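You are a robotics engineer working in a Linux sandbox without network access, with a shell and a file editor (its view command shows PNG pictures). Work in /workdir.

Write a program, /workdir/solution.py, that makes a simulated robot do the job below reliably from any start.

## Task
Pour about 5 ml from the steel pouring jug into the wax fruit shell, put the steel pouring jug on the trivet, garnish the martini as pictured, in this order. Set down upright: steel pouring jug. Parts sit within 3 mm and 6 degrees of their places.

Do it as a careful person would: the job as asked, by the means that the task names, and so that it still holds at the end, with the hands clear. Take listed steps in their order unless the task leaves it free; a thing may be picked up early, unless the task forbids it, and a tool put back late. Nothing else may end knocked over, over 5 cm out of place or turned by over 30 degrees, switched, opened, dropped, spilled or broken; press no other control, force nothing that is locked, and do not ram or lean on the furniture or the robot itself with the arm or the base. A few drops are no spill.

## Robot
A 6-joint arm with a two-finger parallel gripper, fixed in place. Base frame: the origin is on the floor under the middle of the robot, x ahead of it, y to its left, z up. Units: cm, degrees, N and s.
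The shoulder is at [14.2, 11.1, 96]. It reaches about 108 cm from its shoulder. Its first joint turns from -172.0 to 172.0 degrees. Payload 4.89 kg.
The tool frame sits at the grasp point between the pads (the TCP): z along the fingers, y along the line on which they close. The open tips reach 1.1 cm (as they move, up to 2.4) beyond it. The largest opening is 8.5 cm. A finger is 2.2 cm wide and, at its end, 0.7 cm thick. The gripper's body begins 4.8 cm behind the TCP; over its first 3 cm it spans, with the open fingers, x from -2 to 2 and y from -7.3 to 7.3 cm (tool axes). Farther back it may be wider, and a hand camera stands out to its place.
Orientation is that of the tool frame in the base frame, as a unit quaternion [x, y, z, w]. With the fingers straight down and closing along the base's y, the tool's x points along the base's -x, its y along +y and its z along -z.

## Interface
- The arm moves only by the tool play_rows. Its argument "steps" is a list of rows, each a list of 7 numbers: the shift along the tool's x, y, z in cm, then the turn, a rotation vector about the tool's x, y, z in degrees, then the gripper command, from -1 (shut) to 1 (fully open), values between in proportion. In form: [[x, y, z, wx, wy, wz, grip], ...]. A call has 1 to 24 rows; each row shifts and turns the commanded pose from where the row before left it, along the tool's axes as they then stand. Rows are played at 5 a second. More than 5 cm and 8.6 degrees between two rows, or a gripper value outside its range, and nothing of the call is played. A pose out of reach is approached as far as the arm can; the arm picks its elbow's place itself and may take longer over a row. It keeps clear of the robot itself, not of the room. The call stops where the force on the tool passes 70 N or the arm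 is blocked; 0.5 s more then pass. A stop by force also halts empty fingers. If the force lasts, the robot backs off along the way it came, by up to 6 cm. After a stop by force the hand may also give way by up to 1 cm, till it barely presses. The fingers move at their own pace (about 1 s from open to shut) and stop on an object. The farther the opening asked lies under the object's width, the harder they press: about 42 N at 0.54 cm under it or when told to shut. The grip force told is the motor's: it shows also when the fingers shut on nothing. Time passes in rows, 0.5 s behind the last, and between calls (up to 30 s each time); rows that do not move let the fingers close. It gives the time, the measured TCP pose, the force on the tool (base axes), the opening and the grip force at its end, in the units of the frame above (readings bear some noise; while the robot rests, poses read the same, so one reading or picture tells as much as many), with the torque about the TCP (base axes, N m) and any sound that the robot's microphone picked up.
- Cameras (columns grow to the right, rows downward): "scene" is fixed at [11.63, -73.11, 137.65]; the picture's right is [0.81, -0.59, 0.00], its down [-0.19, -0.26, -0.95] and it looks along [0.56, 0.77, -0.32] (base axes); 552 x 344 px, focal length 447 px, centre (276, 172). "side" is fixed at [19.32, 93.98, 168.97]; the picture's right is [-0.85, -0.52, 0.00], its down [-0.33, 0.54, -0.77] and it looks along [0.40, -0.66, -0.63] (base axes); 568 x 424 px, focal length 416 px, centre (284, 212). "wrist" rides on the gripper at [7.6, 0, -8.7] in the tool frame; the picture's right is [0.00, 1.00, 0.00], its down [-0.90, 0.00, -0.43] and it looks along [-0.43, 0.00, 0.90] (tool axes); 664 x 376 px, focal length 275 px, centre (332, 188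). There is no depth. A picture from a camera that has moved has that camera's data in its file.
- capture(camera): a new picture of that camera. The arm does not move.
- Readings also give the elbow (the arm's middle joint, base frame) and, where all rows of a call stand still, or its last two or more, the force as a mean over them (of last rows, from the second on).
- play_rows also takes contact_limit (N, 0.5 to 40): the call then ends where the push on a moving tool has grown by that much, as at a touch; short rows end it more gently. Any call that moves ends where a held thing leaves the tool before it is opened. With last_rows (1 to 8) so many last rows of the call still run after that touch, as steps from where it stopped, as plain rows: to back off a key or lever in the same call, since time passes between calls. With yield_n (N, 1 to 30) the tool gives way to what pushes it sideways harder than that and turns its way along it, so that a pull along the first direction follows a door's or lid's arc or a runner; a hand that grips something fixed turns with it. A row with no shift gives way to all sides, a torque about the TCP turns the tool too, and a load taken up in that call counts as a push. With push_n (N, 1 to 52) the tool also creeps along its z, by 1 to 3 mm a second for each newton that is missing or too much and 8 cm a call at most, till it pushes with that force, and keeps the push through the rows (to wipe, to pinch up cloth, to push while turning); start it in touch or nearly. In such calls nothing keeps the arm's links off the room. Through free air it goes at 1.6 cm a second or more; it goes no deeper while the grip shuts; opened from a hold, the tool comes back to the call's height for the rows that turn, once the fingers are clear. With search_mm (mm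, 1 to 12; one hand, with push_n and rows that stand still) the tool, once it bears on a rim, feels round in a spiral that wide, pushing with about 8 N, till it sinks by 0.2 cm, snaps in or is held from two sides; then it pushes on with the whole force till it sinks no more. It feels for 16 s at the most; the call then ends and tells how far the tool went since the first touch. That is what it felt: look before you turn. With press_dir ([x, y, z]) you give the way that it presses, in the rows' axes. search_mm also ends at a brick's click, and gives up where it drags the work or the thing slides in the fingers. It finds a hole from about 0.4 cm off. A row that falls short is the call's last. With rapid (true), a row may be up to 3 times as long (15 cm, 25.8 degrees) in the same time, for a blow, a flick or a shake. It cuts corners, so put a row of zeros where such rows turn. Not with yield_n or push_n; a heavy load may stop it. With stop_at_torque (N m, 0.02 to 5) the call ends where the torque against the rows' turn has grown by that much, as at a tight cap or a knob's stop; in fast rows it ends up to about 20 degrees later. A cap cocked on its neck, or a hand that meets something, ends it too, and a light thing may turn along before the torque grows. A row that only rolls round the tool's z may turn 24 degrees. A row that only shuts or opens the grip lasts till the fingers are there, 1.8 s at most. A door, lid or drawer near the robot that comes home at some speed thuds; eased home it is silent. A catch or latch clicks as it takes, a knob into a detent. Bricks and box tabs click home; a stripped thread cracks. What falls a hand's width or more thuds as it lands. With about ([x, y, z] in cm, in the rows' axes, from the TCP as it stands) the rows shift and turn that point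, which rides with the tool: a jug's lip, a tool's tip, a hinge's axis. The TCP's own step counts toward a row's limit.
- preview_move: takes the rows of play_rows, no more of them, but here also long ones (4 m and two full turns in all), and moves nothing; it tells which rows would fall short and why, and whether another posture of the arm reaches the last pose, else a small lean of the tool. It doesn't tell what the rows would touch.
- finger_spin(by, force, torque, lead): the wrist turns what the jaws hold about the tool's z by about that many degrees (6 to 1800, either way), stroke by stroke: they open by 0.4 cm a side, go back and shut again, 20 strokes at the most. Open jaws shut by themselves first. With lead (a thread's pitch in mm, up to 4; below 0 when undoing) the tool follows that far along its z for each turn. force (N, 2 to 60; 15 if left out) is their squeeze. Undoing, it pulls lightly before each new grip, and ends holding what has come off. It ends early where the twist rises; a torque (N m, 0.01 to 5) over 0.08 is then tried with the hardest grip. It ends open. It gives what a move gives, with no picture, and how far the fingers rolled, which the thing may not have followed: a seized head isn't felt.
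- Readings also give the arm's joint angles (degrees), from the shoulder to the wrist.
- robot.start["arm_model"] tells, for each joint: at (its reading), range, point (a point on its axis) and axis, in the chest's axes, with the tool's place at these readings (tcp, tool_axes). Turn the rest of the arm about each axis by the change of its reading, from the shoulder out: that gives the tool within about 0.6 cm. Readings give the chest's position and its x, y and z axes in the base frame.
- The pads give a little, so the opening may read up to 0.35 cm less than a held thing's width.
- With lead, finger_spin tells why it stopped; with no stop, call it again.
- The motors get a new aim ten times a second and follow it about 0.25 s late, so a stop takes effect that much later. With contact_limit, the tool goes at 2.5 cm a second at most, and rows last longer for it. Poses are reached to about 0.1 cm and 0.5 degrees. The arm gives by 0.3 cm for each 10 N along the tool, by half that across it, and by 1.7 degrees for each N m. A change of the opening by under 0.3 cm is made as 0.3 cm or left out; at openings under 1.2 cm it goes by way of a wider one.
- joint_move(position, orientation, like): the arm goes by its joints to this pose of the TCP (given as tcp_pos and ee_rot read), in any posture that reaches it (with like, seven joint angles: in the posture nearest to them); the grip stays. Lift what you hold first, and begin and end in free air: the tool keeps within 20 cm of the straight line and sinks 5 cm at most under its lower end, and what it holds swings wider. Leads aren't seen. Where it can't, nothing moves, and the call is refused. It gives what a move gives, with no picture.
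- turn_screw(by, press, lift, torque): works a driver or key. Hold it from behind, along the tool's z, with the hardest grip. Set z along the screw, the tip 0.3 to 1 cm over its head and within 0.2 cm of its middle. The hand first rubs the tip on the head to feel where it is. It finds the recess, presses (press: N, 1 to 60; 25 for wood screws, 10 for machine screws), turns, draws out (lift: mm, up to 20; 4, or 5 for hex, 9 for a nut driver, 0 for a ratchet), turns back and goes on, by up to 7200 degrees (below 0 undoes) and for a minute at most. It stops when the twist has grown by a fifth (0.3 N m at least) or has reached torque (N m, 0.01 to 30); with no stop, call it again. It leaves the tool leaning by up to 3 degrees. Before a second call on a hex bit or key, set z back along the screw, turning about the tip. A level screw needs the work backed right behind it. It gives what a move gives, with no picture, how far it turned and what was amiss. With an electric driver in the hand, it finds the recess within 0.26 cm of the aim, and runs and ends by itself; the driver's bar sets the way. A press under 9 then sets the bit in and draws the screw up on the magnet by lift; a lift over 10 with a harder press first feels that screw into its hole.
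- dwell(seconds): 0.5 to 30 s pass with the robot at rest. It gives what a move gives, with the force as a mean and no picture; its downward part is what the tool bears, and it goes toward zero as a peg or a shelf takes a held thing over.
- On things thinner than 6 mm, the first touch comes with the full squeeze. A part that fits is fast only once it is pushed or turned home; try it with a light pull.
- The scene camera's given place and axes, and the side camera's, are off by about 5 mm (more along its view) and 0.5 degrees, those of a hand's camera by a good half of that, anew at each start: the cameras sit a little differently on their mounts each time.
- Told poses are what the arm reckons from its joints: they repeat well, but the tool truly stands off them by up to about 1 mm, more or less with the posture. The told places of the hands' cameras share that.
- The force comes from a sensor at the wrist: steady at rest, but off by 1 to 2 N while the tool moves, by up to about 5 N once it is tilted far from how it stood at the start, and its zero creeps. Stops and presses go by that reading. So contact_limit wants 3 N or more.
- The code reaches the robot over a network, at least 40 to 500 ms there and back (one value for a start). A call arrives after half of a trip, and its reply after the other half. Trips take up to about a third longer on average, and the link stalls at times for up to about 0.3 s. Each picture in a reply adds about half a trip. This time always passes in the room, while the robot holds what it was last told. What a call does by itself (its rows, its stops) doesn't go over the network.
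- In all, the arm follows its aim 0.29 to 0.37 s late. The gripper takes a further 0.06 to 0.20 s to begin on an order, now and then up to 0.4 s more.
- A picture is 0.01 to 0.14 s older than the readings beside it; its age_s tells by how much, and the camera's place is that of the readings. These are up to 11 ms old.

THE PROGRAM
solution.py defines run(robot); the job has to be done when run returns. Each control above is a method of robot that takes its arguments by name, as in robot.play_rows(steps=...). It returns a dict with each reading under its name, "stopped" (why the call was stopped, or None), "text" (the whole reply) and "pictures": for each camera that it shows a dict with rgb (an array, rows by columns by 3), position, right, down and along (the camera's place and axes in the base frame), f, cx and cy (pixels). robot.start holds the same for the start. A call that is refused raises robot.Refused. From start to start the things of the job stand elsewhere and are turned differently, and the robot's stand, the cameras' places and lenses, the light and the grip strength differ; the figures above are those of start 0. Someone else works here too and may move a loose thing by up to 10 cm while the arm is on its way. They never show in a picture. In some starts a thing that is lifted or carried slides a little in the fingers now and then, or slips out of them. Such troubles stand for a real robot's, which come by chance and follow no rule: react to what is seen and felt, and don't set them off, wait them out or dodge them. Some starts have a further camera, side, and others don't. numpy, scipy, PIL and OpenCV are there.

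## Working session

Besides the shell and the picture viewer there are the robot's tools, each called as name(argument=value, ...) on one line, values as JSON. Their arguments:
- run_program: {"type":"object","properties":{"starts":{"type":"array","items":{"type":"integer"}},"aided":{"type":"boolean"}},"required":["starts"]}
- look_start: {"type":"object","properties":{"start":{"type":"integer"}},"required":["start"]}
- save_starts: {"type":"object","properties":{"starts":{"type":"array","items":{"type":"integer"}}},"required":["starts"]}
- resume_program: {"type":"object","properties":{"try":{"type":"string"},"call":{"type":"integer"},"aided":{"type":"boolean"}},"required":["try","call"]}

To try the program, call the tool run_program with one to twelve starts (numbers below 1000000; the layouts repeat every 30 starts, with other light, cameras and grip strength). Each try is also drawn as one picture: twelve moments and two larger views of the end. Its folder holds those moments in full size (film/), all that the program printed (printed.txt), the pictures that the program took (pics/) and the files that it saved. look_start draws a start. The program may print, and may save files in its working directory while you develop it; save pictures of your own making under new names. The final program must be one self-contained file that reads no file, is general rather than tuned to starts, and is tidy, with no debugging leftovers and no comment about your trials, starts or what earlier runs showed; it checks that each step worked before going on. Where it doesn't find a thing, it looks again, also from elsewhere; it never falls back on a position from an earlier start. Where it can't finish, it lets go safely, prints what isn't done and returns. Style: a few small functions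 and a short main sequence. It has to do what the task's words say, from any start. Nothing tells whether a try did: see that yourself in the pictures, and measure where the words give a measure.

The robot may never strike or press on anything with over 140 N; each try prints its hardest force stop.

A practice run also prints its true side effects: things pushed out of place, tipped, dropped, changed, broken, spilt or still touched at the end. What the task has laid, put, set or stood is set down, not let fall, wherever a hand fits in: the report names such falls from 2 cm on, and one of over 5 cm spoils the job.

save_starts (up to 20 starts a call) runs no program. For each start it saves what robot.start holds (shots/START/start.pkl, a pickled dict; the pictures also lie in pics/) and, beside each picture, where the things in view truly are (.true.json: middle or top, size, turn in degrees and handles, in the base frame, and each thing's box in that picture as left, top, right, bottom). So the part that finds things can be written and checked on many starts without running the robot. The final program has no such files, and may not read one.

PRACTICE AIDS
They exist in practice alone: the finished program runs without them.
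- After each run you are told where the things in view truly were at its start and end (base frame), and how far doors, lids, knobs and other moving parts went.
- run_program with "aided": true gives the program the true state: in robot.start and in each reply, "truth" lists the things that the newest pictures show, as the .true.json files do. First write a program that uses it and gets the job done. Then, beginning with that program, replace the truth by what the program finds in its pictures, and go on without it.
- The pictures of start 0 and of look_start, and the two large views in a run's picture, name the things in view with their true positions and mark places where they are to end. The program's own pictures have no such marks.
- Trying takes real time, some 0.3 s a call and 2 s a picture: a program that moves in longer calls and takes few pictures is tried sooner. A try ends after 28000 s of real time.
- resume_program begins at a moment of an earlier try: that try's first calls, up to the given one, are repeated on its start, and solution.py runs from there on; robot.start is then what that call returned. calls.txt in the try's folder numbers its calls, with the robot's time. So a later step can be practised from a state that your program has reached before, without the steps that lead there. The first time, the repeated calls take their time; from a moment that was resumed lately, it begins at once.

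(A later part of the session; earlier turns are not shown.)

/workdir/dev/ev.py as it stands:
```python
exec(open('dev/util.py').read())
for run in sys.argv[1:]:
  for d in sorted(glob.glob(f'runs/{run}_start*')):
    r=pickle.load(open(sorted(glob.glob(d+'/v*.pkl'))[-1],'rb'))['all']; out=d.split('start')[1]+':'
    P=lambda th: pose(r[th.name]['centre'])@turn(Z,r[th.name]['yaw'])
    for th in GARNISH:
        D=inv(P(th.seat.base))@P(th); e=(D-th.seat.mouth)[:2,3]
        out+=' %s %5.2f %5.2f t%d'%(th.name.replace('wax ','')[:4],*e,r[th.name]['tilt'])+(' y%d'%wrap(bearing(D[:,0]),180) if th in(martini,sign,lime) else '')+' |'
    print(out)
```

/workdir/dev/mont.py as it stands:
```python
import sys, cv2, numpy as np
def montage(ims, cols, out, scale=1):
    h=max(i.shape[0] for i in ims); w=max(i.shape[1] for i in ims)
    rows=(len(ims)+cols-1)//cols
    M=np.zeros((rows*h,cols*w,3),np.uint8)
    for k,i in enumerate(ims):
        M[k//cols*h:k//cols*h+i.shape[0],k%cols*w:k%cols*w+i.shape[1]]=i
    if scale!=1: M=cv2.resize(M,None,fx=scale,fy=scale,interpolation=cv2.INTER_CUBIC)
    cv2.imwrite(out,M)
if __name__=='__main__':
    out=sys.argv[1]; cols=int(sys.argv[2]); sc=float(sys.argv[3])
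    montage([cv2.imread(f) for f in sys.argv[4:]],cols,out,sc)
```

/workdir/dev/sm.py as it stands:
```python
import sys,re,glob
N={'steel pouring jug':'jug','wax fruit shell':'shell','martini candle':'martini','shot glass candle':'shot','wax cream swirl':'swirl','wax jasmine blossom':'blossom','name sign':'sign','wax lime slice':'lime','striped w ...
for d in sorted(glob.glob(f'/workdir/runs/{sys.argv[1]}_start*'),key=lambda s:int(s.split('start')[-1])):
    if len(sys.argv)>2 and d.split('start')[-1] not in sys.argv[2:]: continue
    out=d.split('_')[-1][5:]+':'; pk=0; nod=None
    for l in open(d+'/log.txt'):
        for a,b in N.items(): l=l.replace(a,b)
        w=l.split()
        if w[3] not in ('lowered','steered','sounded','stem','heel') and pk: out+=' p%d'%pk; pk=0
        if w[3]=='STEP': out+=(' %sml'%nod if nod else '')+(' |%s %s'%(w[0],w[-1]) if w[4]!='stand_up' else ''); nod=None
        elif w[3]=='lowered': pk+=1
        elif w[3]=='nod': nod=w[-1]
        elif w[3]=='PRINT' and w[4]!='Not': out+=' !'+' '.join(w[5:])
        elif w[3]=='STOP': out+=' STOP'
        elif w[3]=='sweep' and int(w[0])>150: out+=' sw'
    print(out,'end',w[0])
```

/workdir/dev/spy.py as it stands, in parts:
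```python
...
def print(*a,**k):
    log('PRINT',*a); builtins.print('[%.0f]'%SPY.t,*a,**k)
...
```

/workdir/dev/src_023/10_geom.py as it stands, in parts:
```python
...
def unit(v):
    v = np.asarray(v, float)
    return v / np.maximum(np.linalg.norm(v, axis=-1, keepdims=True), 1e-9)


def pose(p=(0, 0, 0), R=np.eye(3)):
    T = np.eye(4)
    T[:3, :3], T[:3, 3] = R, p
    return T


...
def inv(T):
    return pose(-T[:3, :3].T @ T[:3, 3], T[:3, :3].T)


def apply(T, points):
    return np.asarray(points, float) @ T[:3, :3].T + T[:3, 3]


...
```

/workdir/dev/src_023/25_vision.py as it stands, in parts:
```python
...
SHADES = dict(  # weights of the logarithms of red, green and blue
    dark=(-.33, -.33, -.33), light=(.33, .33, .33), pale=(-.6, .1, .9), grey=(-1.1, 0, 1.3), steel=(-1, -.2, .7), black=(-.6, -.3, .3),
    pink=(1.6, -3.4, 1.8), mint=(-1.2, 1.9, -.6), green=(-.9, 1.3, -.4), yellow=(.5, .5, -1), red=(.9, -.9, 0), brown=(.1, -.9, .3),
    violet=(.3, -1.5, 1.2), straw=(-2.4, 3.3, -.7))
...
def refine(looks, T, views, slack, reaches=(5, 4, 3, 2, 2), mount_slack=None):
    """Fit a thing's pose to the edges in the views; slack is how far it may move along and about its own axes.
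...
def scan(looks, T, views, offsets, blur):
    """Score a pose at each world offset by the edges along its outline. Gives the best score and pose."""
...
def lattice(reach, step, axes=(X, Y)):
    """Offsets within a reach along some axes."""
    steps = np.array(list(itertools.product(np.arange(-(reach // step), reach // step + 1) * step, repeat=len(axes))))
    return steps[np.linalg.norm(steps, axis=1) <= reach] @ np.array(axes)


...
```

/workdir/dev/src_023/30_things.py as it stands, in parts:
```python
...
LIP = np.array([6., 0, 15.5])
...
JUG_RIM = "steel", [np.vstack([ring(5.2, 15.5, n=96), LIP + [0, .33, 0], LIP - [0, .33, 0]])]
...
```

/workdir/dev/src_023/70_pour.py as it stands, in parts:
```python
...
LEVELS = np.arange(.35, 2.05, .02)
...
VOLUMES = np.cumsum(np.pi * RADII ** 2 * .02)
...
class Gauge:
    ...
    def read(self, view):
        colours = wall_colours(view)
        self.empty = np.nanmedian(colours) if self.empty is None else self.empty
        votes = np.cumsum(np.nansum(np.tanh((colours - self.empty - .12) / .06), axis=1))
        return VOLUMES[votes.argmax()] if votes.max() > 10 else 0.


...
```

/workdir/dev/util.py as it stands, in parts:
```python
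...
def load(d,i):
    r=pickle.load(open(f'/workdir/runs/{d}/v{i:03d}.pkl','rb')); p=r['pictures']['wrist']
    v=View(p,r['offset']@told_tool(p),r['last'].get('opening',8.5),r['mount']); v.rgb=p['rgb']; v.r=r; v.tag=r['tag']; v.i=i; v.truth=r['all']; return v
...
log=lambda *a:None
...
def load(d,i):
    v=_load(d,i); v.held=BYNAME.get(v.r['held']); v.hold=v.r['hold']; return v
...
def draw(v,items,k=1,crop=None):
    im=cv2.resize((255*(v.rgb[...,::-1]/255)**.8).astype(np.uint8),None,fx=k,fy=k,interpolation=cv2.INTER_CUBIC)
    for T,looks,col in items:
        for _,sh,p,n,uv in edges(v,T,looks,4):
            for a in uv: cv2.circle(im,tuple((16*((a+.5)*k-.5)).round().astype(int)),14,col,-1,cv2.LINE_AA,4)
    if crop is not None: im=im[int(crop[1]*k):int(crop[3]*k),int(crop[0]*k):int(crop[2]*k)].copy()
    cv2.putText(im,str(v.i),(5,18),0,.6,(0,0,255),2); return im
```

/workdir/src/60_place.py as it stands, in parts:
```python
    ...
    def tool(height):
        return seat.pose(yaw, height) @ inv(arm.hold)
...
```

```bash
cd /workdir; python dev/ev.py 023; python dev/sm.py 023; cat dev/bl2.py; cat dev/k4.py; cat dev/util.py
```

```text
34: mart  0.12  0.19 t0 y0 | shot  0.05 -0.05 t0 | crea -0.14 -0.02 t0 | jasm  0.04  0.02 t0 | name  0.05 -0.05 t0 y0 | stri -0.02  0.06 t0 | lime -0.03  0.08 t1 y0 | frui  0.07 -0.03 t1 |
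36: mart -0.03  0.24 t0 y2 | shot  0.00  0.08 t0 | crea -0.00 -0.10 t0 | jasm  0.06  0.04 t0 | name  0.11  0.04 t0 y1 | stri -0.05 -0.04 t0 | lime -0.00 -0.09 t0 y0 | frui  0.09 -0.21 t2 |
41: mart  0.02  0.13 t0 y1 | shot  0.00 -0.06 t0 | crea  0.08  0.05 t0 | jasm -0.17 -0.02 t4 | name -0.01 -0.08 t0 y0 | stri  0.01  0.01 t0 | lime  0.05  0.08 t0 y-1 | frui  0.11 -0.11 t0 |
42: mart  0.05  0.19 t0 y0 | shot -0.00  0.01 t0 | crea -0.08 -0.06 t0 | jasm -0.08  0.15 t5 | name -0.06  0.15 t5 y0 | stri -0.00  0.06 t0 | lime  0.03  0.11 t0 y-1 | frui -0.10  0.08 t0 |
46: mart -0.06  0.17 t0 y-2 | shot  0.01 -0.02 t0 | crea -0.08 -0.11 t0 | jasm  0.02  0.01 t0 | name  0.04  0.02 t0 y0 | stri  0.04  0.03 t0 | lime -0.05 -0.01 t0 y0 | frui  0.15 -0.01 t0 |
48: mart -0.04  0.28 t0 y-2 | shot  0.04 -0.04 t0 | crea  0.07 -0.07 t0 | jasm -0.05 -0.01 t0 | name -0.06 -0.03 t0 y0 | stri -0.09  0.05 t0 | lime -0.09 -0.11 t0 y2 | frui -0.15  0.17 t1 |
49: mart -0.10  0.27 t0 y-2 | shot -0.03  0.05 t0 | crea  0.00  0.00 t0 | jasm -0.02 -0.00 t0 | name  0.06 -0.02 t0 y0 | stri -0.04 -0.06 t0 | lime  0.06 -0.20 t0 y2 | frui  0.13 -0.00 t0 |
51: mart -0.05  0.06 t0 y3 | shot  0.00  0.01 t0 | crea -0.10  0.01 t0 | jasm  0.05 -0.08 t0 | name  0.11  0.08 t0 y0 | stri  0.05 -0.05 t0 | lime  0.04 -0.10 t0 y1 | frui  0.13 -0.00 t0 |
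53: mart -0.10  0.26 t0 y-2 | shot  0.00  0.01 t0 | crea -0.08 -0.06 t0 | jasm -0.11  0.19 t5 | name -0.06 -0.05 t0 y0 | stri -0.01 -0.01 t0 | lime -0.05  0.06 t0 y0 | frui  0.07 -0.00 t1 |
55: mart  0.03  0.29 t0 y-1 | shot -0.01  0.05 t0 | crea -0.08 -0.05 t0 | jasm  0.06 -0.04 t0 | name  0.09  0.08 t0 y0 | stri  0.06  0.06 t0 | lime  0.00  0.08 t0 y-1 | frui -0.02  0.03 t0 |
58: mart -0.08  0.21 t0 y2 | shot -0.05  0.10 t0 | crea  0.07 -0.07 t0 | jasm -0.09  0.22 t6 | name  0.02  0.06 t0 y0 | stri -0.01 -0.01 t0 | lime -0.08 -0.02 t0 y0 | frui -0.10 -0.06 t0 |
59: mart -0.01  0.28 t0 y1 | shot 11.08 -5.98 t86 | crea -22.57 55.10 t0 | jasm -0.22  0.07 t6 | name  0.03  0.04 t0 y0 | stri -0.04 -0.06 t0 | lime  0.03  0.00 t0 y2 | frui  0.02  0.08 t0 |
34: |0 survey |97 calibrate |133 pour 4.52ml |276 park_jug p1 p1 |357 martini p1 p1 |518 shot sw p1 |605 swirl p1 |657 blossom p1 p1 |740 sign p1 |806 straw p1 p1 |878 lime !lime has slipped in the fingers p1 |994 shell p1 |1053 clear_away ! end 1059
36: |0 survey |86 calibrate |116 pour 5.08ml |249 park_jug p1 STOP !arm was held up on its way |318 martini p1 |399 shot p1 |458 swirl sw p1 |527 blossom p1 |580 sign p1 |637 straw p1 |691 lime p1 |748 shell p1 |802 clear_away ! end 804
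41: |0 survey |110 calibrate |137 pour 4.52ml |254 park_jug p1 p1 |326 martini p1 p1 |447 shot p1 |502 swirl sw p1 |570 blossom p1 |624 sign p1 |683 straw p1 |732 lime p1 |780 shell p1 |836 clear_away ! end 841
42: |0 survey |87 calibrate |114 pour 4.52ml |241 park_jug p1 p1 |310 martini p1 |375 shot p1 |431 swirl p1 |478 blossom p1 p1 p1 |572 sign STOP !arm was held up on its way p1 !sign has slipped in the fingers p1 p1 |790 straw p1 |837 lime p1 p1 p1 |924 shell p1 |970 clear_away ! end 971
46: |0 survey |80 calibrate |109 pour !jug has slid in the fingers 6.13ml |337 park_jug p1 |366 martini p1 |440 shot p1 |501 swirl p1 |552 blossom p1 |605 sign p1 |661 straw p1 |712 lime p1 |759 shell p1 |812 clear_away ! end 815
48: |0 survey |85 calibrate |114 pour 4.52ml |276 park_jug p1 |303 martini p1 p1 |441 shot p1 |499 swirl p1 |546 blossom p1 |604 sign p1 |661 straw p1 |714 lime p1 |763 shell p1 |808 clear_away ! end 811
49: |0 survey |98 calibrate |134 pour 5.08ml |293 park_jug p1 |325 martini p1 p1 |476 shot p1 |550 swirl p1 |610 blossom p1 |678 sign p1 |749 straw p1 |814 lime p1 |877 shell p1 |951 clear_away ! end 953
51: |0 survey |89 calibrate |123 pour 4.74ml |257 park_jug p1 |287 martini p1 |373 shot p1 |440 swirl p1 |495 blossom p1 |557 sign p1 |625 straw p1 |680 lime p1 |738 shell p1 |800 clear_away ! end 804
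53: |0 survey |152 calibrate |181 pour 5.08ml |299 park_jug p1 p1 |375 martini p1 |455 shot p1 |512 swirl p1 |560 blossom p1 |629 sign p1 |687 straw p1 |741 lime p1 |794 shell p1 |844 clear_away ! end 847
55: |0 survey |92 calibrate |127 pour 5.20ml |291 park_jug p1 p1 |366 martini p1 |451 shot p1 |520 swirl p1 |578 blossom p1 |646 sign p1 p1 p1 |756 straw p1 |812 lime p1 |868 shell p1 |920 clear_away ! end 923
58: |0 survey |90 calibrate |122 pour !shell is not where it was sw 4.86ml |344 park_jug p1 |382 martini p1 |457 shot p1 |516 swirl p1 |566 blossom p1 p1 |648 sign p1 |718 straw p1 |770 lime p1 |826 shell p1 |872 clear_away ! end 877
59: |0 survey |113 calibrate |140 pour !jug has slid in the fingers 5.89ml |347 park_jug p1 STOP !arm was held up on its way |408 martini p1 |477 shot sw STOP !arm was held up on its way sw !board is not where it was !way to get hold of the shot |600 swirl sw !way to get hold of the swirl !way to get hold of the swirl !way to get hold of the swirl |640 blossom p1 p1 p1 |746 sign p1 |802 straw p1 |849 lime p1 |894 shell p1 |938 clear_away ! end 941
exec(open('dev/util.py').read())
ims=[]
for d in sorted(glob.glob('runs/02[13]_start*')):
    L=open(d+'/log.txt').read().split('STEP assemble wax jasmine blossom')
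    if len(L)<2: continue
    l=[l for l in L[1].split('STEP')[0].split('\n')[1:-1] if l.split()[3]=='stem'][0]; i=int(l.split()[1][1:])
    v=load(d[5:],i); restore(v); T=v.tool@v.hold; t=v.truth[blossom.name]
    pivot=shift(z=apply(inv(v.hold),(tip_reach(v.r['last']['opening'])-.6)*Z)[2]); w=v.behind(T,blossom.pieces()[1:])
    ac=unit(v.tool[:3,1]*[1,1,0]); al=np.cross(ac,Z); out='%s true %2d cam %s'%(d[5:].replace('start',''),t['tilt'],apply(inv(T),v.camera[:3,3])[2].round(1))
    for sl in ([.02,.02,.03,5,5,0],[.02,.02,.08,3,3,0],[.05,.05,.1,2,2,0]):
        s,seen=refine(moved(inv(pivot),STEM),T@pivot,[w],sl,(12,8,5,3,2,2)); S=seen@inv(pivot); e=(S-T)[:3,3]
        out+=' | %.2f al %5.2f ac %5.2f z %5.2f'%(s,e@al,e@ac,e[2])
    print(out)
    if d[5:] in ('023_start58','023_start59','023_start42','021_start22','021_start10','023_start36','023_start48','021_start8'):
        ims.append(overlay(w,T,[('green',[STEM[0][1][0][:36]*[1,1,1],ring(.16,.9,n=12)])],400,2.5,False)); 
        u=v.project(apply(T,np.vstack([STEM[0][1][0][:36],ring(.16,.9,n=12)]))); c=(u.max(0)+u.min(0))/2; k=400/max((u.max(0)-u.min(0)).max()*2.5,40)
        for _,sh,p,n,uv in edges(w,T,STEM,1.5):
            for a in uv: cv2.circle(ims[-1],tuple((200-k*(a-c)).round().astype(int)),1,(0,0,255),-1)
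        cv2.putText(ims[-1],d[5:],(5,18),0,.6,(0,255,255),2)
montage(ims,4,'dev/m.png')
exec(open('dev/util.py').read())
UNSEEN.clear()
class A_: pass
ims=[]
for d,i,th in [(29,97,sign),(28,98,sign),(6,92,sign),(21,163,lime),(23,144,straw),(12,88,sign)]:
    V=[load(f'022_start{d}',k) for k in (i-2,i-1,i)]; v=V[-1]; restore(v); t=v.truth[th.name]
    s,T=fit(th,np.array(t['centre']),V,.36); th.pose=T; th.home=shift(70,50,90.4)
    print(d,th.name,t['centre'],t['tilt'],t['foot_top_z'],'%.2f'%s,th.centre().round(2),T[:3,2].round(2),T[:3,1].round(2))
    hard=Space(placed(th)); rooms=[]
    for c,g,w in th.grips:
        if w>1 or th is straw and c>=3: rooms.append((round(min(hard.room(P,o) for P,o in [(T@g,w),(T@g,gap_for(w)),(T@g@back_off(th),gap_for(w))]),2)))
    print('  ',np.reshape(rooms,(-1,5))[:,-1])
    a=A_(); a.aim=v.tool
    print('  ',[plan(a,th,s) is not None for s in (th.seat,*halfway_seats(th))])
    ims.append(overlay(V[0],T,th.side_looks or th.looks,480,3))
montage(ims,3,'dev/m.png')
import sys,pickle,glob,time,json,os
sys.path.insert(0,'/workdir/dev')
from mont import montage
from scipy.spatial.distance import cdist
for _f in sorted(glob.glob('/workdir/src/[1-8]*.py')): exec(open(_f).read())
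np.set_printoptions(precision=3,suppress=True,linewidth=200)
def loadv(d,tag=None):
    V=[]
    for f in sorted(glob.glob(f'/workdir/runs/{d}/v*.pkl')):
        r=pickle.load(open(f,'rb')); c=r['pictures']['wrist']
        if tag and r['tag']!=tag: continue
        R=np.array([c['right'],c['down'],c['along']]).T; u,_,vt=np.linalg.svd(R)
        V.append(dict(C=pose(c['position'],u@vt),rgb=c['rgb'],r=r,tag=r['tag'],truth=r.get('all')))
    return V
def prj(C,P):
    q=apply(inv(C),P); return q[...,:2]/q[...,2:]*275+[331.5,187.5]
def ortho(v,T,xr,yr,k,D=np.eye(4)):
    x,y=np.meshgrid(np.arange(*xr,1/k),np.arange(yr[1],yr[0],-1/k))
    u=prj(v['C']@D,apply(T,np.dstack([x,y,0*x]))).astype(np.float32)
    return cv2.remap(v['rgb'][...,::-1].copy(),u[...,0],u[...,1],cv2.INTER_CUBIC)
def grid(im,xr,yr,k,s=1):
    im=im.copy()
    for x in np.arange(np.ceil(xr[0]),xr[1],s):
        for y in np.arange(np.ceil(yr[0]),yr[1],s):
            cv2.circle(im,(int(round((x-xr[0])*k)),int(round((yr[1]-y)*k))),2 if x%5==0 and y%5==0 else 1,(0,0,255) if x==0 or y==0 else (0,255,0),-1)
    return im
def views_of(d,tag=None,mount=None):
    out=[]
    for v in loadv(d,tag):
        r=v['r']; L=r.get('last') or dict(tcp_pos=(v['C']@inv(MOUNT))[:3,3],opening=8.5); w=View(r['pictures']['wrist'],pose(L['tcp_pos'],told_tool(r['pictures']['wrist'])[:3,:3]),L['opening'],MOUNT if mount is None else mount); w.rgb=v['rgb']; w.truth=v['truth'] or {t['name']:t for t in r.get('truth',[])}; w.tag=v['tag']; out.append(w)
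    return out
def vortho(v,T,xr,yr,k):
    x,y=np.meshgrid(np.arange(*xr,1/k),np.arange(yr[1],yr[0],-1/k))
    u=v.project(apply(T,np.dstack([x,y,0*x]))).astype(np.float32)
    return cv2.remap(v.rgb[...,::-1].copy(),u[...,0],u[...,1],cv2.INTER_CUBIC)
def overlay(v,T,looks,size=400,pad=1.25,dots=True):
    P=np.vstack([p for _,ps in looks for p in ps]); u=v.project(apply(T,P)); c=(u.max(0)+u.min(0))/2; k=size/max((u.max(0)-u.min(0)).max()*pad,40)
    M=np.array([[-k,0,size/2+k*c[0]],[0,-k,size/2+k*c[1]]])
    im=cv2.warpAffine(v.rgb[...,::-1].copy(),M,(size,size),flags=cv2.INTER_CUBIC)
    im=(255*(im/255)**.8).astype(np.uint8)
    if dots:
      for _,sh,p,n,uv in edges(v,T,looks):
        o,cl=edge_offsets(v,sh,n,uv,2)
        for a,b,g in zip(uv,o,cl):
            cv2.circle(im,tuple((16*(M[:,:2]@a+M[:,2])).round().astype(int)),20,(0,255,0) if g>.4 and abs(b)<1 else (0,0,255),-1,cv2.LINE_AA,4)
    return im
def report(looks,T,V):
    for sh,ps in looks:
        A=[];b=[];w=[]
        for v in V:
            for _,s,p,n,uv in edges(v,T,[(sh,ps)]):
                o,cl=edge_offsets(v,s,n,uv,2.5); J=np.einsum('nk,nkj->nj',n,motion(lambda D:v.project(apply(T@D,p)))[...,:3])
                z=apply(inv(v.camera),apply(T,p))[:,2]
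                A.append(np.c_[J,275/z]);b.append(o);w.append(cl)
        if not A: continue
        A,b,w=map(np.concatenate,(A,b,w)); x=np.zeros(4)
        for s in (2,1,.7,.5,.5):
            W=w/(1+((b-A@x)/s)**2)**2; x=np.linalg.solve(A.T*W@A+np.eye(4),A.T@(W*b))
        print('   ',sh,'at',ps[0].mean(0).round(2),'shift',x[:3],'grow %.3f'%x[3],'support %.2f'%np.mean(w*(abs(b-A@x)<1)),'rms %.2f'%np.sqrt(np.sum(W*(b-A@x)**2)/W.sum()))
def rounded(a,b,r,z,c=(0,0)):
    p=ring(r,z,n=24); return p+np.sign(p*[1,1,0]+[1e-6,1e-6,0])*[a-r,b-r,0]+[*c,0]
def fitmodel(make,par,sets,slack,reaches=(6,5,4,3,3,2,2,2),pr=.3,fixed=()):
    """make(**par)->looks; sets: list of [T,views]; optimises par and poses (pieces keep vertex identity)"""
    names=[k for k in par if k not in fixed]; par=dict(par); p0=dict(par); T0=[s[0] for s in sets]
    for reach in reaches:
        L=make(**par); Ld=[make(**{**par,k:par[k]+.01}) for k in names]
        A=[];b=[];w=[]; n=len(names)+6*len(sets)
        for si,(T,V) in enumerate(sets):
            for v in V:
                for li,(sh,ps) in enumerate(L):
                    E=[e for e in edges(v,T,L) if e[0]==li]
                    if not E: continue
                    p,nr,uv=E[0][2:]
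                    allp=np.vstack(ps); D=cdist(p,allp); idx=np.argsort(D,1)[:,:2]; wd=1/(np.take_along_axis(D,idx,1)+1e-6); wd/=wd.sum(1,keepdims=True)
                    J=np.zeros((len(p),n))
                    for j,l2 in enumerate(Ld):
                        dp=((np.vstack(l2[li][1])-allp)[idx]*wd[...,None]).sum(1)
                        J[:,j]=np.sum(nr*(v.project(apply(T,p+dp))-uv),1)*100
                    J[:,len(names)+6*si:len(names)+6*si+6]=np.einsum('nk,nkj->nj',nr,motion(lambda D:v.project(apply(T@D,p))))
                    o,cl=edge_offsets(v,sh,nr,uv,reach); A.append(J);b.append(o);w.append(cl)
        A,b,w=map(np.concatenate,(A,b,w)); sl=[slack]*len(sets) if np.ndim(slack)==1 else slack
        prior=1/np.maximum(np.r_[[pr]*len(names),np.ravel(sl)],1e-4)**2
        sofar=np.r_[[par[k]-p0[k] for k in names],np.ravel([step_of(inv(a)@s[0]) for a,s in zip(T0,sets)])]; x=np.zeros(n)
        for s in reach*np.array([.8,.6,.4,.3,.3]):
            W=w/(1+((b-A@x)/s)**2)**2; x=np.linalg.solve(A.T*W@A+np.diag(prior),A.T@(W*b)-prior*sofar)
        for j,k in enumerate(names): par[k]+=x[j]
        for si,s in enumerate(sets): s[0]=s[0]@nudge(x[len(names)+6*si:][:6])
    print({k:round(float(v),3) for k,v in par.items()},'support %.2f'%np.mean(w*(abs(b-A@x)<1)))
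    for a,s in zip(T0,sets): print('   ',step_of(inv(a)@s[0]))
    return par
def BOARD_(bx=-6,by=1,br=3.9,sx=6,sy=3,sr=1.93,hx=.9,hy=-4.1,hr=.25,lx=7.6,ly=-4.2,ll=2.63,lw=.21):
    return [('±brown',[rounded(12,7,1.5,1.8)]),('dark',[ring(br,1.8,(bx,by))]),('dark',[ring(sr,1.8,(sx,sy))]),('dark',[ring(hr,1.8,(hx,hy))]),('dark',[block((lx-ll,lx+ll),(ly-lw,ly+lw),[1.8])])]


def load(d,i):
    r=pickle.load(open(f'/workdir/runs/{d}/v{i:03d}.pkl','rb')); p=r['pictures']['wrist']
    v=View(p,r['offset']@told_tool(p),r['last'].get('opening',8.5),r['mount']); v.rgb=p['rgb']; v.r=r; v.tag=r['tag']; v.i=i; v.truth=r['all']; return v
def loadall(d,pre=''):
    out=[]
    for f in sorted(glob.glob(f'/workdir/runs/{d}/v*.pkl')):
        r=pickle.load(open(f,'rb'))
        if 'wrist' in r['pictures'] and r['tag'].startswith(pre): out.append(load(d,int(f[-7:-4])))
    return out
log=lambda *a:None
BYNAME={t.name:t for t in THINGS}
def restore(v):
    for t in THINGS: t.pose=v.r['poses'][t.name]
_load=load
def load(d,i):
    v=_load(d,i); v.held=BYNAME.get(v.r['held']); v.hold=v.r['hold']; return v
def truepose(v,th):
    t=v.truth[th.name]; P=pose(t['centre'])@turn(Z,t['yaw'])@shift(z=-t['size'][2]/2)
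    return P@shift(2.15) if th is jug else P@turn(Z,90) if th is lime else P
def draw(v,items,k=1,crop=None):
    im=cv2.resize((255*(v.rgb[...,::-1]/255)**.8).astype(np.uint8),None,fx=k,fy=k,interpolation=cv2.INTER_CUBIC)
    for T,looks,col in items:
        for _,sh,p,n,uv in edges(v,T,looks,4):
            for a in uv: cv2.circle(im,tuple((16*((a+.5)*k-.5)).round().astype(int)),14,col,-1,cv2.LINE_AA,4)
    if crop is not None: im=im[int(crop[1]*k):int(crop[3]*k),int(crop[0]*k):int(crop[2]*k)].copy()
    cv2.putText(im,str(v.i),(5,18),0,.6,(0,0,255),2); return im
```

```bash
cd /workdir; for s in 34 36 41 42 46 48 49 51 53 55 58 59; do echo -n "$s: "; grep " nod " runs/023_start$s/log.txt | awk '{printf "%s:%s ", $5,$6}'; echo; done; grep -h " lip " runs/023_start46/log.txt | head -40
```

```text
34: 78.50:0.00 78.90:0.00 79.30:0.00 79.70:0.00 80.10:0.00 80.50:0.00 80.90:0.00 81.30:0.00 81.70:0.00 82.10:0.00 82.50:0.13 82.71:0.26 82.93:0.86 82.99:1.14 83.21:1.85 83.29:2.67 83.37:3.35 83.44:3.98 83.50:4.52 
36: 78.50:0.00 78.90:0.00 79.30:0.00 79.70:0.00 80.10:0.00 80.50:0.00 80.90:0.00 81.30:0.00 81.70:0.00 82.10:0.00 82.50:0.00 82.90:0.00 83.30:0.00 83.70:0.47 83.75:1.44 83.84:1.52 84.05:2.67 84.17:3.25 84.23:5.08 
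41: 78.50:0.00 78.90:0.00 79.30:0.00 79.70:0.00 80.10:0.00 80.50:0.00 80.90:0.00 81.30:0.00 81.70:0.00 82.10:0.00 82.50:0.00 82.90:0.80 82.98:1.29 83.03:2.76 83.18:3.25 83.23:3.77 83.28:4.52 
42: 78.50:0.00 78.90:0.00 79.30:0.00 79.70:0.00 80.10:0.00 80.50:0.00 80.90:0.00 81.30:0.00 81.70:0.00 82.10:0.00 82.50:0.00 82.90:0.00 83.30:0.22 83.52:1.14 83.61:1.68 83.67:2.67 83.77:3.35 83.84:3.87 83.89:4.09 84.11:4.52 
46: 78.50:0.00 78.90:0.00 79.30:0.00 79.70:0.00 80.10:0.00 80.50:0.00 78.50:0.00 78.90:0.00 79.30:0.00 79.70:0.00 80.10:0.00 80.50:0.00 80.90:0.00 81.30:0.00 81.70:0.00 82.10:0.00 82.50:0.00 82.90:0.00 83.30:0.00 83.70:0.00 84.10:0.07 84.31:0.19 84.52:0.22 84.72:1.52 84.85:2.76 84.98:3.15 85.22:4.41 85.34:6.13 
48: 78.50:0.00 78.90:0.00 79.30:0.00 79.70:0.00 80.10:0.00 80.50:0.00 80.90:0.00 81.30:0.00 81.70:0.00 82.10:0.00 82.50:0.00 82.90:0.00 83.30:0.00 83.70:0.00 84.10:0.00 84.50:0.00 84.90:0.00 85.30:0.00 85.70:0.93 85.79:1.44 85.84:2.21 85.92:3.05 86.01:3.25 86.23:3.87 86.29:3.35 86.44:4.30 86.53:4.52 
49: 78.50:0.00 78.90:0.00 79.30:0.00 79.70:0.00 80.10:0.00 80.50:0.00 80.90:0.00 81.30:0.00 81.70:0.00 82.10:0.00 82.50:0.00 82.90:0.47 82.95:0.93 82.99:1.68 83.07:2.96 83.20:3.35 83.44:4.09 83.51:5.08 
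51: 78.50:0.00 78.90:0.00 79.30:0.00 79.70:0.00 80.10:0.00 80.50:0.00 80.90:0.00 81.30:0.00 81.70:0.00 82.10:0.00 82.50:0.00 82.90:0.00 83.30:1.60 83.46:2.57 83.56:3.35 83.64:4.74 
53: 78.50:0.00 78.90:0.00 79.30:0.00 79.70:0.00 80.10:0.00 80.50:0.00 80.90:0.00 81.30:0.00 81.70:0.00 82.10:0.05 82.31:0.52 82.35:1.36 82.44:2.03 82.50:2.86 82.59:3.56 82.66:4.30 82.73:5.08 
55: 78.50:0.00 78.90:0.00 79.30:0.00 79.70:0.00 80.10:0.00 80.50:0.00 80.90:0.00 81.30:0.00 81.70:0.00 82.10:0.00 82.50:0.07 82.71:0.11 82.91:0.22 83.12:1.00 83.20:2.03 83.30:2.76 83.38:2.96 83.60:3.56 83.66:4.30 83.73:5.20 
58: 78.50:0.00 78.90:0.00 79.30:0.00 79.70:0.00 80.10:0.00 80.50:0.00 80.90:0.00 81.30:0.00 81.70:0.00 82.10:0.00 82.50:0.16 82.72:1.14 82.81:1.60 82.86:2.57 82.96:3.66 83.07:4.86 
59: 78.50:0.00 78.90:0.00 79.30:0.00 79.70:0.00 78.50:0.00 78.90:0.00 79.30:0.00 79.70:0.00 80.10:0.00 80.50:0.00 80.90:0.00 81.30:0.00 81.70:0.00 82.10:0.13 82.31:1.00 82.40:1.94 82.49:2.96 82.60:3.56 82.66:3.87 82.89:5.89 
 158 v40 c86 lip 0.36 [ 0.1   0.01 -0.  ] -0.16
 160 v41 c88 lip 0.47 [-0.14  0.07 -0.06] -0.10
 163 v42 c90 lip 0.47 [ 0.03  0.01 -0.01] -0.12
 167 v43 c92 lip 0.47 [-0.03 -0.    0.  ] -0.12
 170 v44 c94 lip 0.48 [ 0.  0. -0.] -0.13
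 174 v45 c96 lip 0.44 [ 0.01 -0.    0.  ] -0.12
 177 v46 c98 lip 0.46 [-0.02 -0.01  0.  ] -0.14
 180 v47 c100 lip 0.33 [ 0.09 -0.05  0.04] -0.04
 184 v48 c102 lip 0.28 [-0.16 -0.07  0.06] -0.03
 252 v64 c146 lip 0.48 [ 0.1   0.05 -0.02] -0.07
 254 v65 c148 lip 0.55 [-0.06  0.05 -0.04] -0.12
 258 v66 c150 lip 0.55 [-0.02  0.01 -0.01] -0.14
 261 v67 c152 lip 0.56 [ 0.03  0.   -0.  ] -0.11
 264 v68 c154 lip 0.55 [-0.02  0.   -0.  ] -0.08
 268 v69 c156 lip 0.53 [ 0.03 -0.    0.  ] -0.07
 271 v70 c158 lip 0.47 [-0.03 -0.    0.  ] -0.07
 274 v71 c160 lip 0.42 [-0.03 -0.01  0.  ] -0.09
 278 v72 c162 lip 0.52 [ 0.09  0.01 -0.01] -0.06
 281 v73 c164 lip 0.45 [ 0.01 -0.    0.  ] -0.05
 284 v74 c166 lip 0.48 [ 0.05 -0.01  0.01] -0.02
 288 v75 c168 lip 0.42 [-0.07 -0.01  0.01] 0.00
 291 v76 c170 lip 0.35 [-0.16 -0.08  0.07] -0.01
 295 v77 c172 lip 0.48 [-0.11 -0.06  0.06] 0.09
 298 v78 c174 lip 0.45 [ 0.   -0.01  0.01] 0.15
 301 v79 c176 lip 0.51 [-0.04 -0.01  0.01] 0.12
 305 v80 c178 lip 0.46 [ 0.01  0.01 -0.01] 0.12
 308 v81 c180 lip 0.47 [-0. -0.  0.] 0.11
 312 v82 c182 lip 0.52 [ 0.01  0.   -0.  ] 0.13
 315 v83 c184 lip 0.48 [ 0.    0.01 -0.01] 0.11
 318 v84 c186 lip 0.49 [ 0.01 -0.    0.  ] 0.12
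 322 v85 c188 lip 0.46 [-0.  0. -0.] 0.11
 325 v86 c190 lip 0.44 [ 0.03  0.01 -0.01] 0.11
 328 v87 c192 lip 0.48 [-0.01 -0.01  0.01] 0.11
 329 v88 c193 lip 0.46 [-0. -0.  0.] 0.11
```

```bash
cd /workdir; cat > /tmp/a.py <<'E'
exec(open('dev/util.py').read())
print(VOLUMES[::5], LEVELS[::5])
r=pickle.load(open(sorted(glob.glob('runs/023_start46/v*.pkl'))[-1],'rb'))['all']
for k in ('wax fruit shell','steel pouring jug'): print(r[k])
print(list(r))
E
python /tmp/a.py; cat runs/023_start46/printed.txt | head -30; ls runs/023_start46 | grep -v '^v[0-9]'
```

```text
[0.01  0.088 0.224 0.427 0.683 0.995 1.363 1.768 2.206 2.668 3.154 3.663 4.195 4.744 5.31  5.893 6.493] [0.35 0.45 0.55 0.65 0.75 0.85 0.95 1.05 1.15 1.25 1.35 1.45 1.55 1.65 1.75 1.85 1.95]
{'name': 'wax fruit shell', 'centre': [66.3, 23.7, 108.0], 'size': [4.3, 4.3, 2.1], 'yaw': -99.0, 'tilt': 0, 'foot_top_z': [106.9, 109.0]}
{'name': 'steel pouring jug', 'centre': [79.5, -35.0, 99.6], 'size': [14.8, 10.4, 15.5], 'yaw': 13.0, 'tilt': 0, 'foot_top_z': [91.8, 107.3], 'handles': [[72.5, -36.7, 101.8]]}
['steel pouring jug', 'wax fruit shell', 'trivet', 'serving board', 'martini candle', 'shot glass candle', 'wax cream swirl', 'name sign', 'wax jasmine blossom', 'wax lime slice', 'striped wax straw', 'waxy teaspoon', 'martini leaflet', 'garnish board', 'kitchen scale tare button', 'cardboard wick holder', 'cocktail glass candle', 'kitchen scale', 'silk flower garland', 'hot plate dial', 'wooden stirring paddle', 'hot plate', 'dial thermometer', 'thermometer stand', 'garland stem', 'purple wax shell', 'yellow wax cube']
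[191] the steel pouring jug has slid in the fingers
[815] Done.
calls.txt
film
film.png
log.txt
pics
printed.txt
solution.py
```

```bash
cd /workdir; ls; ls dev/*.md dev/*.txt 2>/dev/null; grep -l -i "scale" dev/*.py 2>/dev/null | head; ls runs | sed 's/_start.*//' | uniq -c | tr '\n' ' '
```

```text
build.sh
dev
pics
runs
shots
solution.py
src
start0
dev/o.txt
dev/ba.py
dev/mont.py
      1 003       1 004       1 005       4 006       2 007       1 008       2 009       1 010       4 011       5 012       5 013       5 014       5 015      12 016       4 017       1 018      12 019       6 020      12 021      12 022      12 023 
```

View /workdir/runs/023_start46/film.png

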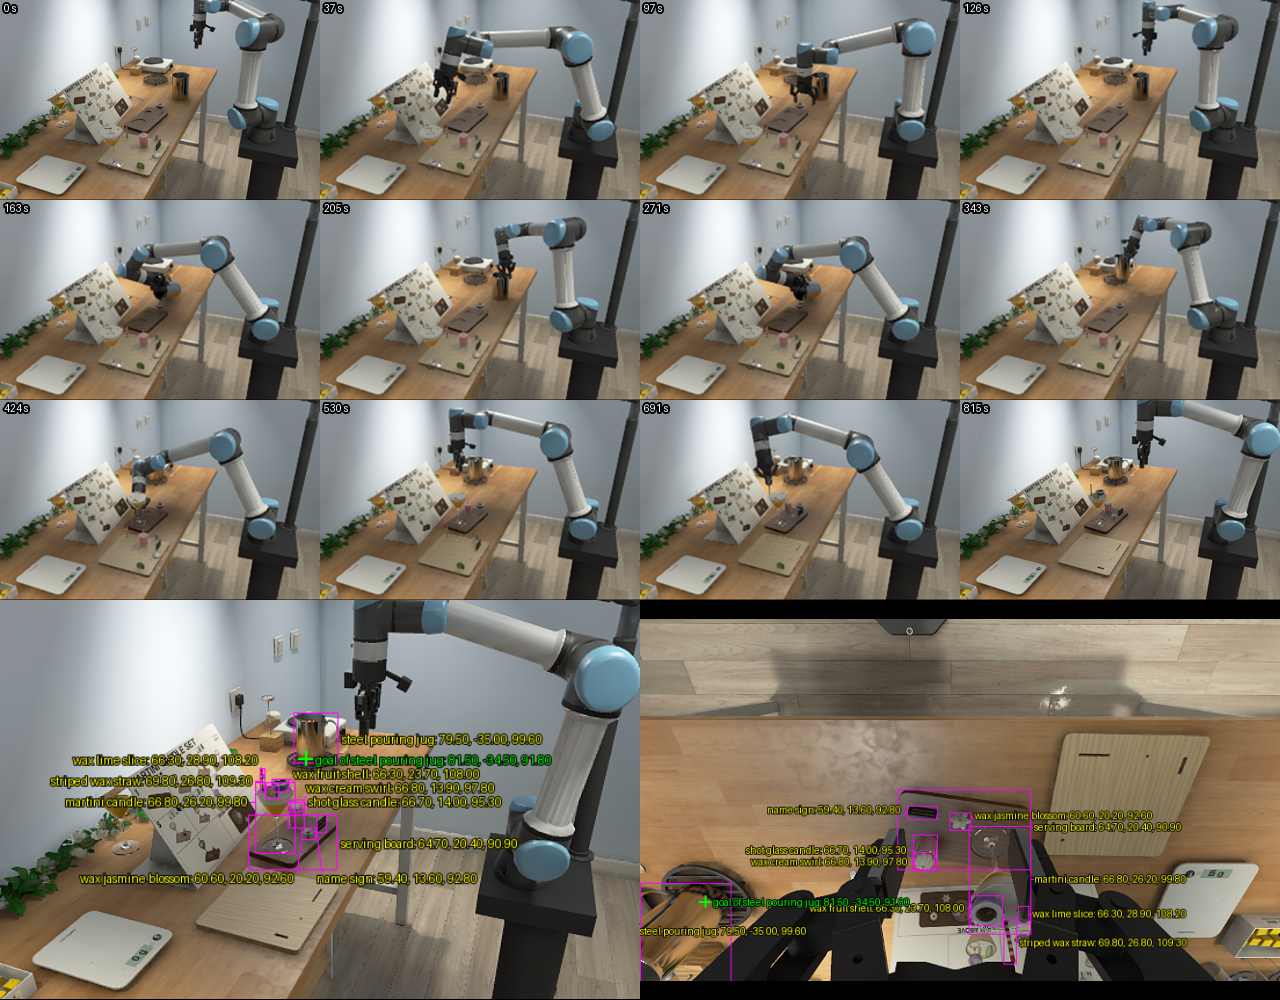

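```bash
cd /workdir; cat > /tmp/a.py <<'E'
exec(open('dev/util.py').read())
rng=np.random.default_rng(0)
for s in (34,36,41,42,46,48,49,51,53,55,58,59):
    d=f'023_start{s}'; ids=[int(l.split()[1][1:]) for l in open(f'runs/{d}/log.txt') if l.split()[3]=='lip']
    ok=[];bad=[];mid=[]
    for i in ids[::2]:
        v=load(d,i); T=v.tool@v.hold; ray=unit(apply(T,LIP)-v.camera[:3,3])
        f=lambda T0: refine([JUG_RIM],T0,[v],[.15,.15,.15,1,1,1],(14,10,7,5,3,2,2))
        s0,S=f(T); ok.append(s0)
        e=unit(np.cross(ray,rng.normal(size=3)))
        for k,L in ((1.6,bad),(.5,mid)):
            s1,S1=f(pose(e*k)@T); L.append((s1,np.linalg.norm(np.cross(apply(S1,LIP)-apply(S,LIP),ray))))
    bad=np.array(bad); mid=np.array(mid)
    print(s,'ok %.2f %.2f'%(min(ok),np.median(ok)),'far wrong',np.sort(bad[bad[:,1]>.3,0]).round(2)[-4:],'mid wrong',(mid[:,1]>.2).sum(),len(mid),np.sort(mid[mid[:,1]>.2,0]).round(2)[-4:])
ims=[]
for d,i in (('023_start46',44),('023_start46',48),('023_start46',76),('023_start59',[int(l.split()[1][1:]) for l in open('runs/023_start59/log.txt') if 'has slid' in l][0]-0)):
    v=load(d,i); ims.append(draw(v,[(v.tool@v.hold,[JUG_RIM],(0,0,255))]))
montage(ims,2,'dev/m.png')
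E
python /tmp/a.py; grep " lip \|slid" runs/023_start59/log.txt | head -9
```

```text
34 ok 0.39 0.47 far wrong [0.18 0.21 0.21 0.24] mid wrong 4 11 [0.4  0.44 0.45 0.55]
36 ok 0.65 0.72 far wrong [0.22 0.23 0.25 0.26] mid wrong 4 11 [0.51 0.58 0.59 0.59]
41 ok 0.55 0.63 far wrong [0.21 0.3  0.35 0.35] mid wrong 5 10 [0.35 0.37 0.39 0.43]
42 ok 0.43 0.59 far wrong [0.18 0.32 0.47 0.62] mid wrong 7 12 [0.59 0.6  0.62 0.67]
46 ok 0.28 0.47 far wrong [0.18 0.19 0.22 0.31] mid wrong 5 17 [0.41 0.41 0.43 0.43]
48 ok 0.43 0.49 far wrong [0.17 0.23 0.25 0.25] mid wrong 8 15 [0.47 0.48 0.5  0.6 ]
49 ok 0.59 0.65 far wrong [0.23 0.33 0.35 0.36] mid wrong 4 11 [0.27 0.39 0.55 0.57]
51 ok 0.52 0.57 far wrong [0.14 0.15 0.16 0.21] mid wrong 2 10 [0.39 0.5 ]
53 ok 0.38 0.50 far wrong [0.19 0.22 0.27 0.32] mid wrong 6 10 [0.43 0.45 0.49 0.53]
55 ok 0.60 0.67 far wrong [0.16 0.17 0.18 0.2 ] mid wrong 4 12 [0.55 0.57 0.6  0.64]
58 ok 0.47 0.52 far wrong [0.13 0.13 0.14 0.16] mid wrong 3 10 [0.38 0.39 0.46]
59 ok 0.31 0.51 far wrong [0.18 0.2  0.2  0.33] mid wrong 6 13 [0.38 0.38 0.42 0.44]
 189 v46 c99 lip 0.55 [-0.    0.11 -0.05] -0.16
 191 v47 c101 lip 0.51 [ 0.05  0.06 -0.03] -0.13
 194 v48 c103 lip 0.51 [0.02 0.   0.  ] -0.12
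 198 v49 c105 lip 0.48 [-0.03 -0.01  0.  ] -0.13
 201 v50 c107 lip 0.47 [-0.05 -0.02  0.  ] -0.12
 204 v51 c109 lip 0.49 [-0.04 -0.02  0.01] -0.11
 207 v52 c111 lip 0.31 [-0.15 -0.17  0.09] 0.04
 214 v52 c113 PRINT the steel pouring jug has slid in the fingers
 286 v68 c157 lip 0.54 [-0.    0.07 -0.03] -0.25
```

View /workdir/dev/m.png

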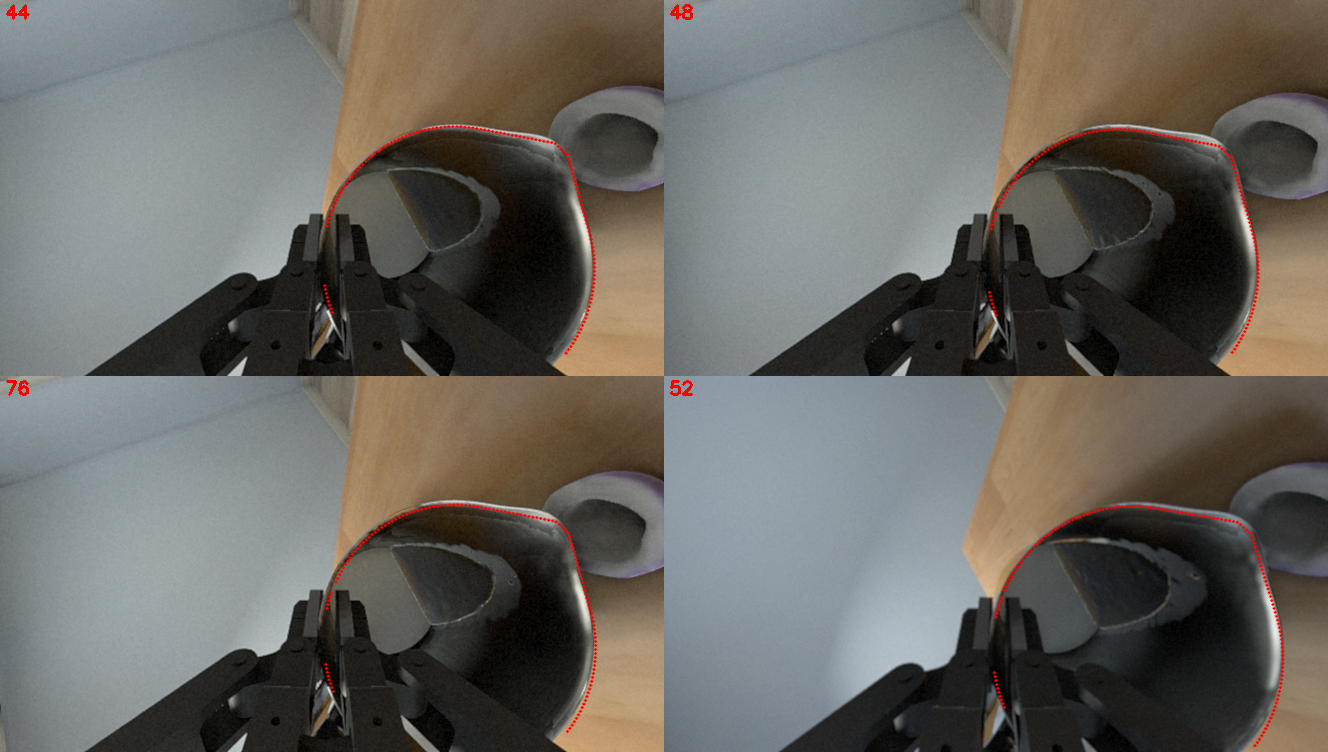

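```bash
cd /workdir; cat > /tmp/a.py <<'E'
exec(open('dev/util.py').read())
rng=np.random.default_rng(0)
SHADES['blue']=(-1,0,1)
R=JUG_RIM[1]; sl=[.15,.15,.15,1,1,1]; W=(14,10,7,5,3,2,2)
def two(L):
    def f(T,v):
        a=refine(L,T,[v],sl,(4,3,2,2)); b=refine(L,T,[v],sl,W); return a if a[0]+.04>b[0] else b
    return f
def sc(L):
    def f(T,v):
        c=v.camera; g=scan(L,T,[v],lattice(1.,.08,(c[:3,0],c[:3,1])),2)[1]
        return refine(L,g,[v],sl,(4,3,2,2))
    return f
M={'old':lambda T,v:refine([JUG_RIM],T,[v],sl,W),'two':two([JUG_RIM]),'blue':lambda T,v:refine([('blue',R)],T,[v],sl,W),'scan':sc([JUG_RIM]),'scanblue':sc([('blue',R)]),'scanboth':sc([JUG_RIM,('blue',R)])}
tot={k:[] for k in M}
for s in (34,36,41,42,46,48,49,51,53,55,58,59):
    d=f'023_start{s}'; ids=[int(l.split()[1][1:]) for l in open(f'runs/{d}/log.txt') if l.split()[3]=='lip']
    ids=[i for i in ids if not any(j>i and j-1 not in ids for j in ids)]
    V=[load(d,i) for i in ids]; out=str(s); ref=None
    for k,f in M.items():
        H=V[0].hold; P=[];S=[];E=[]
        for n,v in enumerate(V):
            T=v.tool@H; s0,seen=f(T,v); ray=unit(apply(T,LIP)-v.camera[:3,3]); e=apply(seen,LIP)-apply(T,LIP); H=inv(v.tool)@pose(e-ray*(e@ray))@T
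            P.append(apply(H,LIP)); S.append(s0)
            if n%3==1:
                s1,S1=f(pose(unit(np.cross(ray,rng.normal(size=3)))*.55)@v.tool@H,v); E.append(np.linalg.norm(np.cross(apply(S1,LIP)-apply(v.tool@H,LIP),ray)))
        P=np.array(P)[1:]; ref=P.mean(0) if ref is None else ref
        row=(min(S),np.linalg.norm(P-np.median(P,0),axis=1).max(),np.mean(E),np.linalg.norm(P.mean(0)-ref)); tot[k].append(row)
        out+=' | %.2f %.2f %.2f %.2f'%row
    print(out,flush=True)
for k in M: print(k,np.mean(tot[k],0))
E
OMP_NUM_THREADS=1 python /tmp/a.py
```

```text
34 | 0.39 0.11 0.18 0.00 | 0.49 0.04 0.30 0.23 | 0.51 0.05 0.04 0.23 | 0.30 0.24 0.07 0.26 | 0.48 0.06 0.01 0.25 | 0.41 0.29 0.06 0.17
36 | 0.61 0.04 0.14 0.00 | 0.61 0.04 0.09 0.00 | 0.62 0.05 0.05 0.23 | 0.38 0.20 0.08 0.26 | 0.58 0.05 0.02 0.24 | 0.40 0.10 0.18 0.37
41 | 0.55 0.05 0.14 0.00 | 0.58 0.05 0.11 0.00 | 0.52 0.05 0.07 0.26 | 0.32 0.25 0.08 0.33 | 0.54 0.05 0.02 0.29 | 0.47 0.23 0.20 0.21
42 | 0.43 0.10 0.14 0.00 | 0.52 0.41 0.17 0.13 | 0.52 0.05 0.05 0.23 | 0.45 0.05 0.11 0.03 | 0.53 0.04 0.02 0.23 | 0.31 0.10 0.08 0.01
46 | 0.35 0.32 0.11 0.00 | 0.38 0.35 0.15 0.03 | 0.44 0.37 0.16 0.23 | 0.27 0.10 0.03 0.13 | 0.47 0.33 0.07 0.27 | 0.25 0.29 0.08 0.19
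48 | 0.36 0.19 0.28 0.00 | 0.37 0.20 0.28 0.00 | 0.44 0.19 0.11 0.35 | 0.22 0.15 0.06 0.42 | 0.40 0.18 0.03 0.37 | 0.30 0.53 0.21 0.24
49 | 0.59 0.03 0.26 0.00 | 0.58 0.03 0.13 0.00 | 0.47 0.07 0.15 0.18 | 0.33 0.32 0.09 0.27 | 0.46 0.09 0.04 0.18 | 0.49 0.20 0.14 0.03
51 | 0.52 0.08 0.06 0.00 | 0.53 0.08 0.13 0.00 | 0.52 0.09 0.14 0.19 | 0.38 0.20 0.14 0.41 | 0.51 0.08 0.01 0.21 | 0.47 0.21 0.19 0.19
53 | 0.38 0.28 0.27 0.00 | 0.44 0.09 0.29 0.08 | 0.46 0.16 0.11 0.10 | 0.27 0.22 0.03 0.23 | 0.48 0.04 0.02 0.11 | 0.32 0.24 0.26 0.09
55 | 0.60 0.06 0.13 0.00 | 0.59 0.05 0.06 0.00 | 0.52 0.05 0.09 0.09 | 0.27 0.14 0.09 0.28 | 0.52 0.06 0.04 0.12 | 0.56 0.05 0.17 0.13
58 | 0.42 0.21 0.19 0.00 | 0.48 0.04 0.21 0.04 | 0.47 0.08 0.12 0.19 | 0.21 0.18 0.11 0.21 | 0.46 0.10 0.05 0.20 | 0.49 0.25 0.23 0.18
59 | 0.47 0.15 0.27 0.00 | 0.49 0.17 0.14 0.00 | 0.45 0.07 0.04 0.33 | 0.36 0.05 0.04 0.29 | 0.47 0.07 0.04 0.35 | 0.26 0.32 0.12 0.33
old [0.474 0.134 0.181 0.   ]
two [0.504 0.131 0.17  0.044]
blue [0.495 0.107 0.094 0.219]
scan [0.314 0.174 0.078 0.26 ]
scanblue [0.492 0.096 0.031 0.235]
scanboth [0.394 0.234 0.159 0.179]
```

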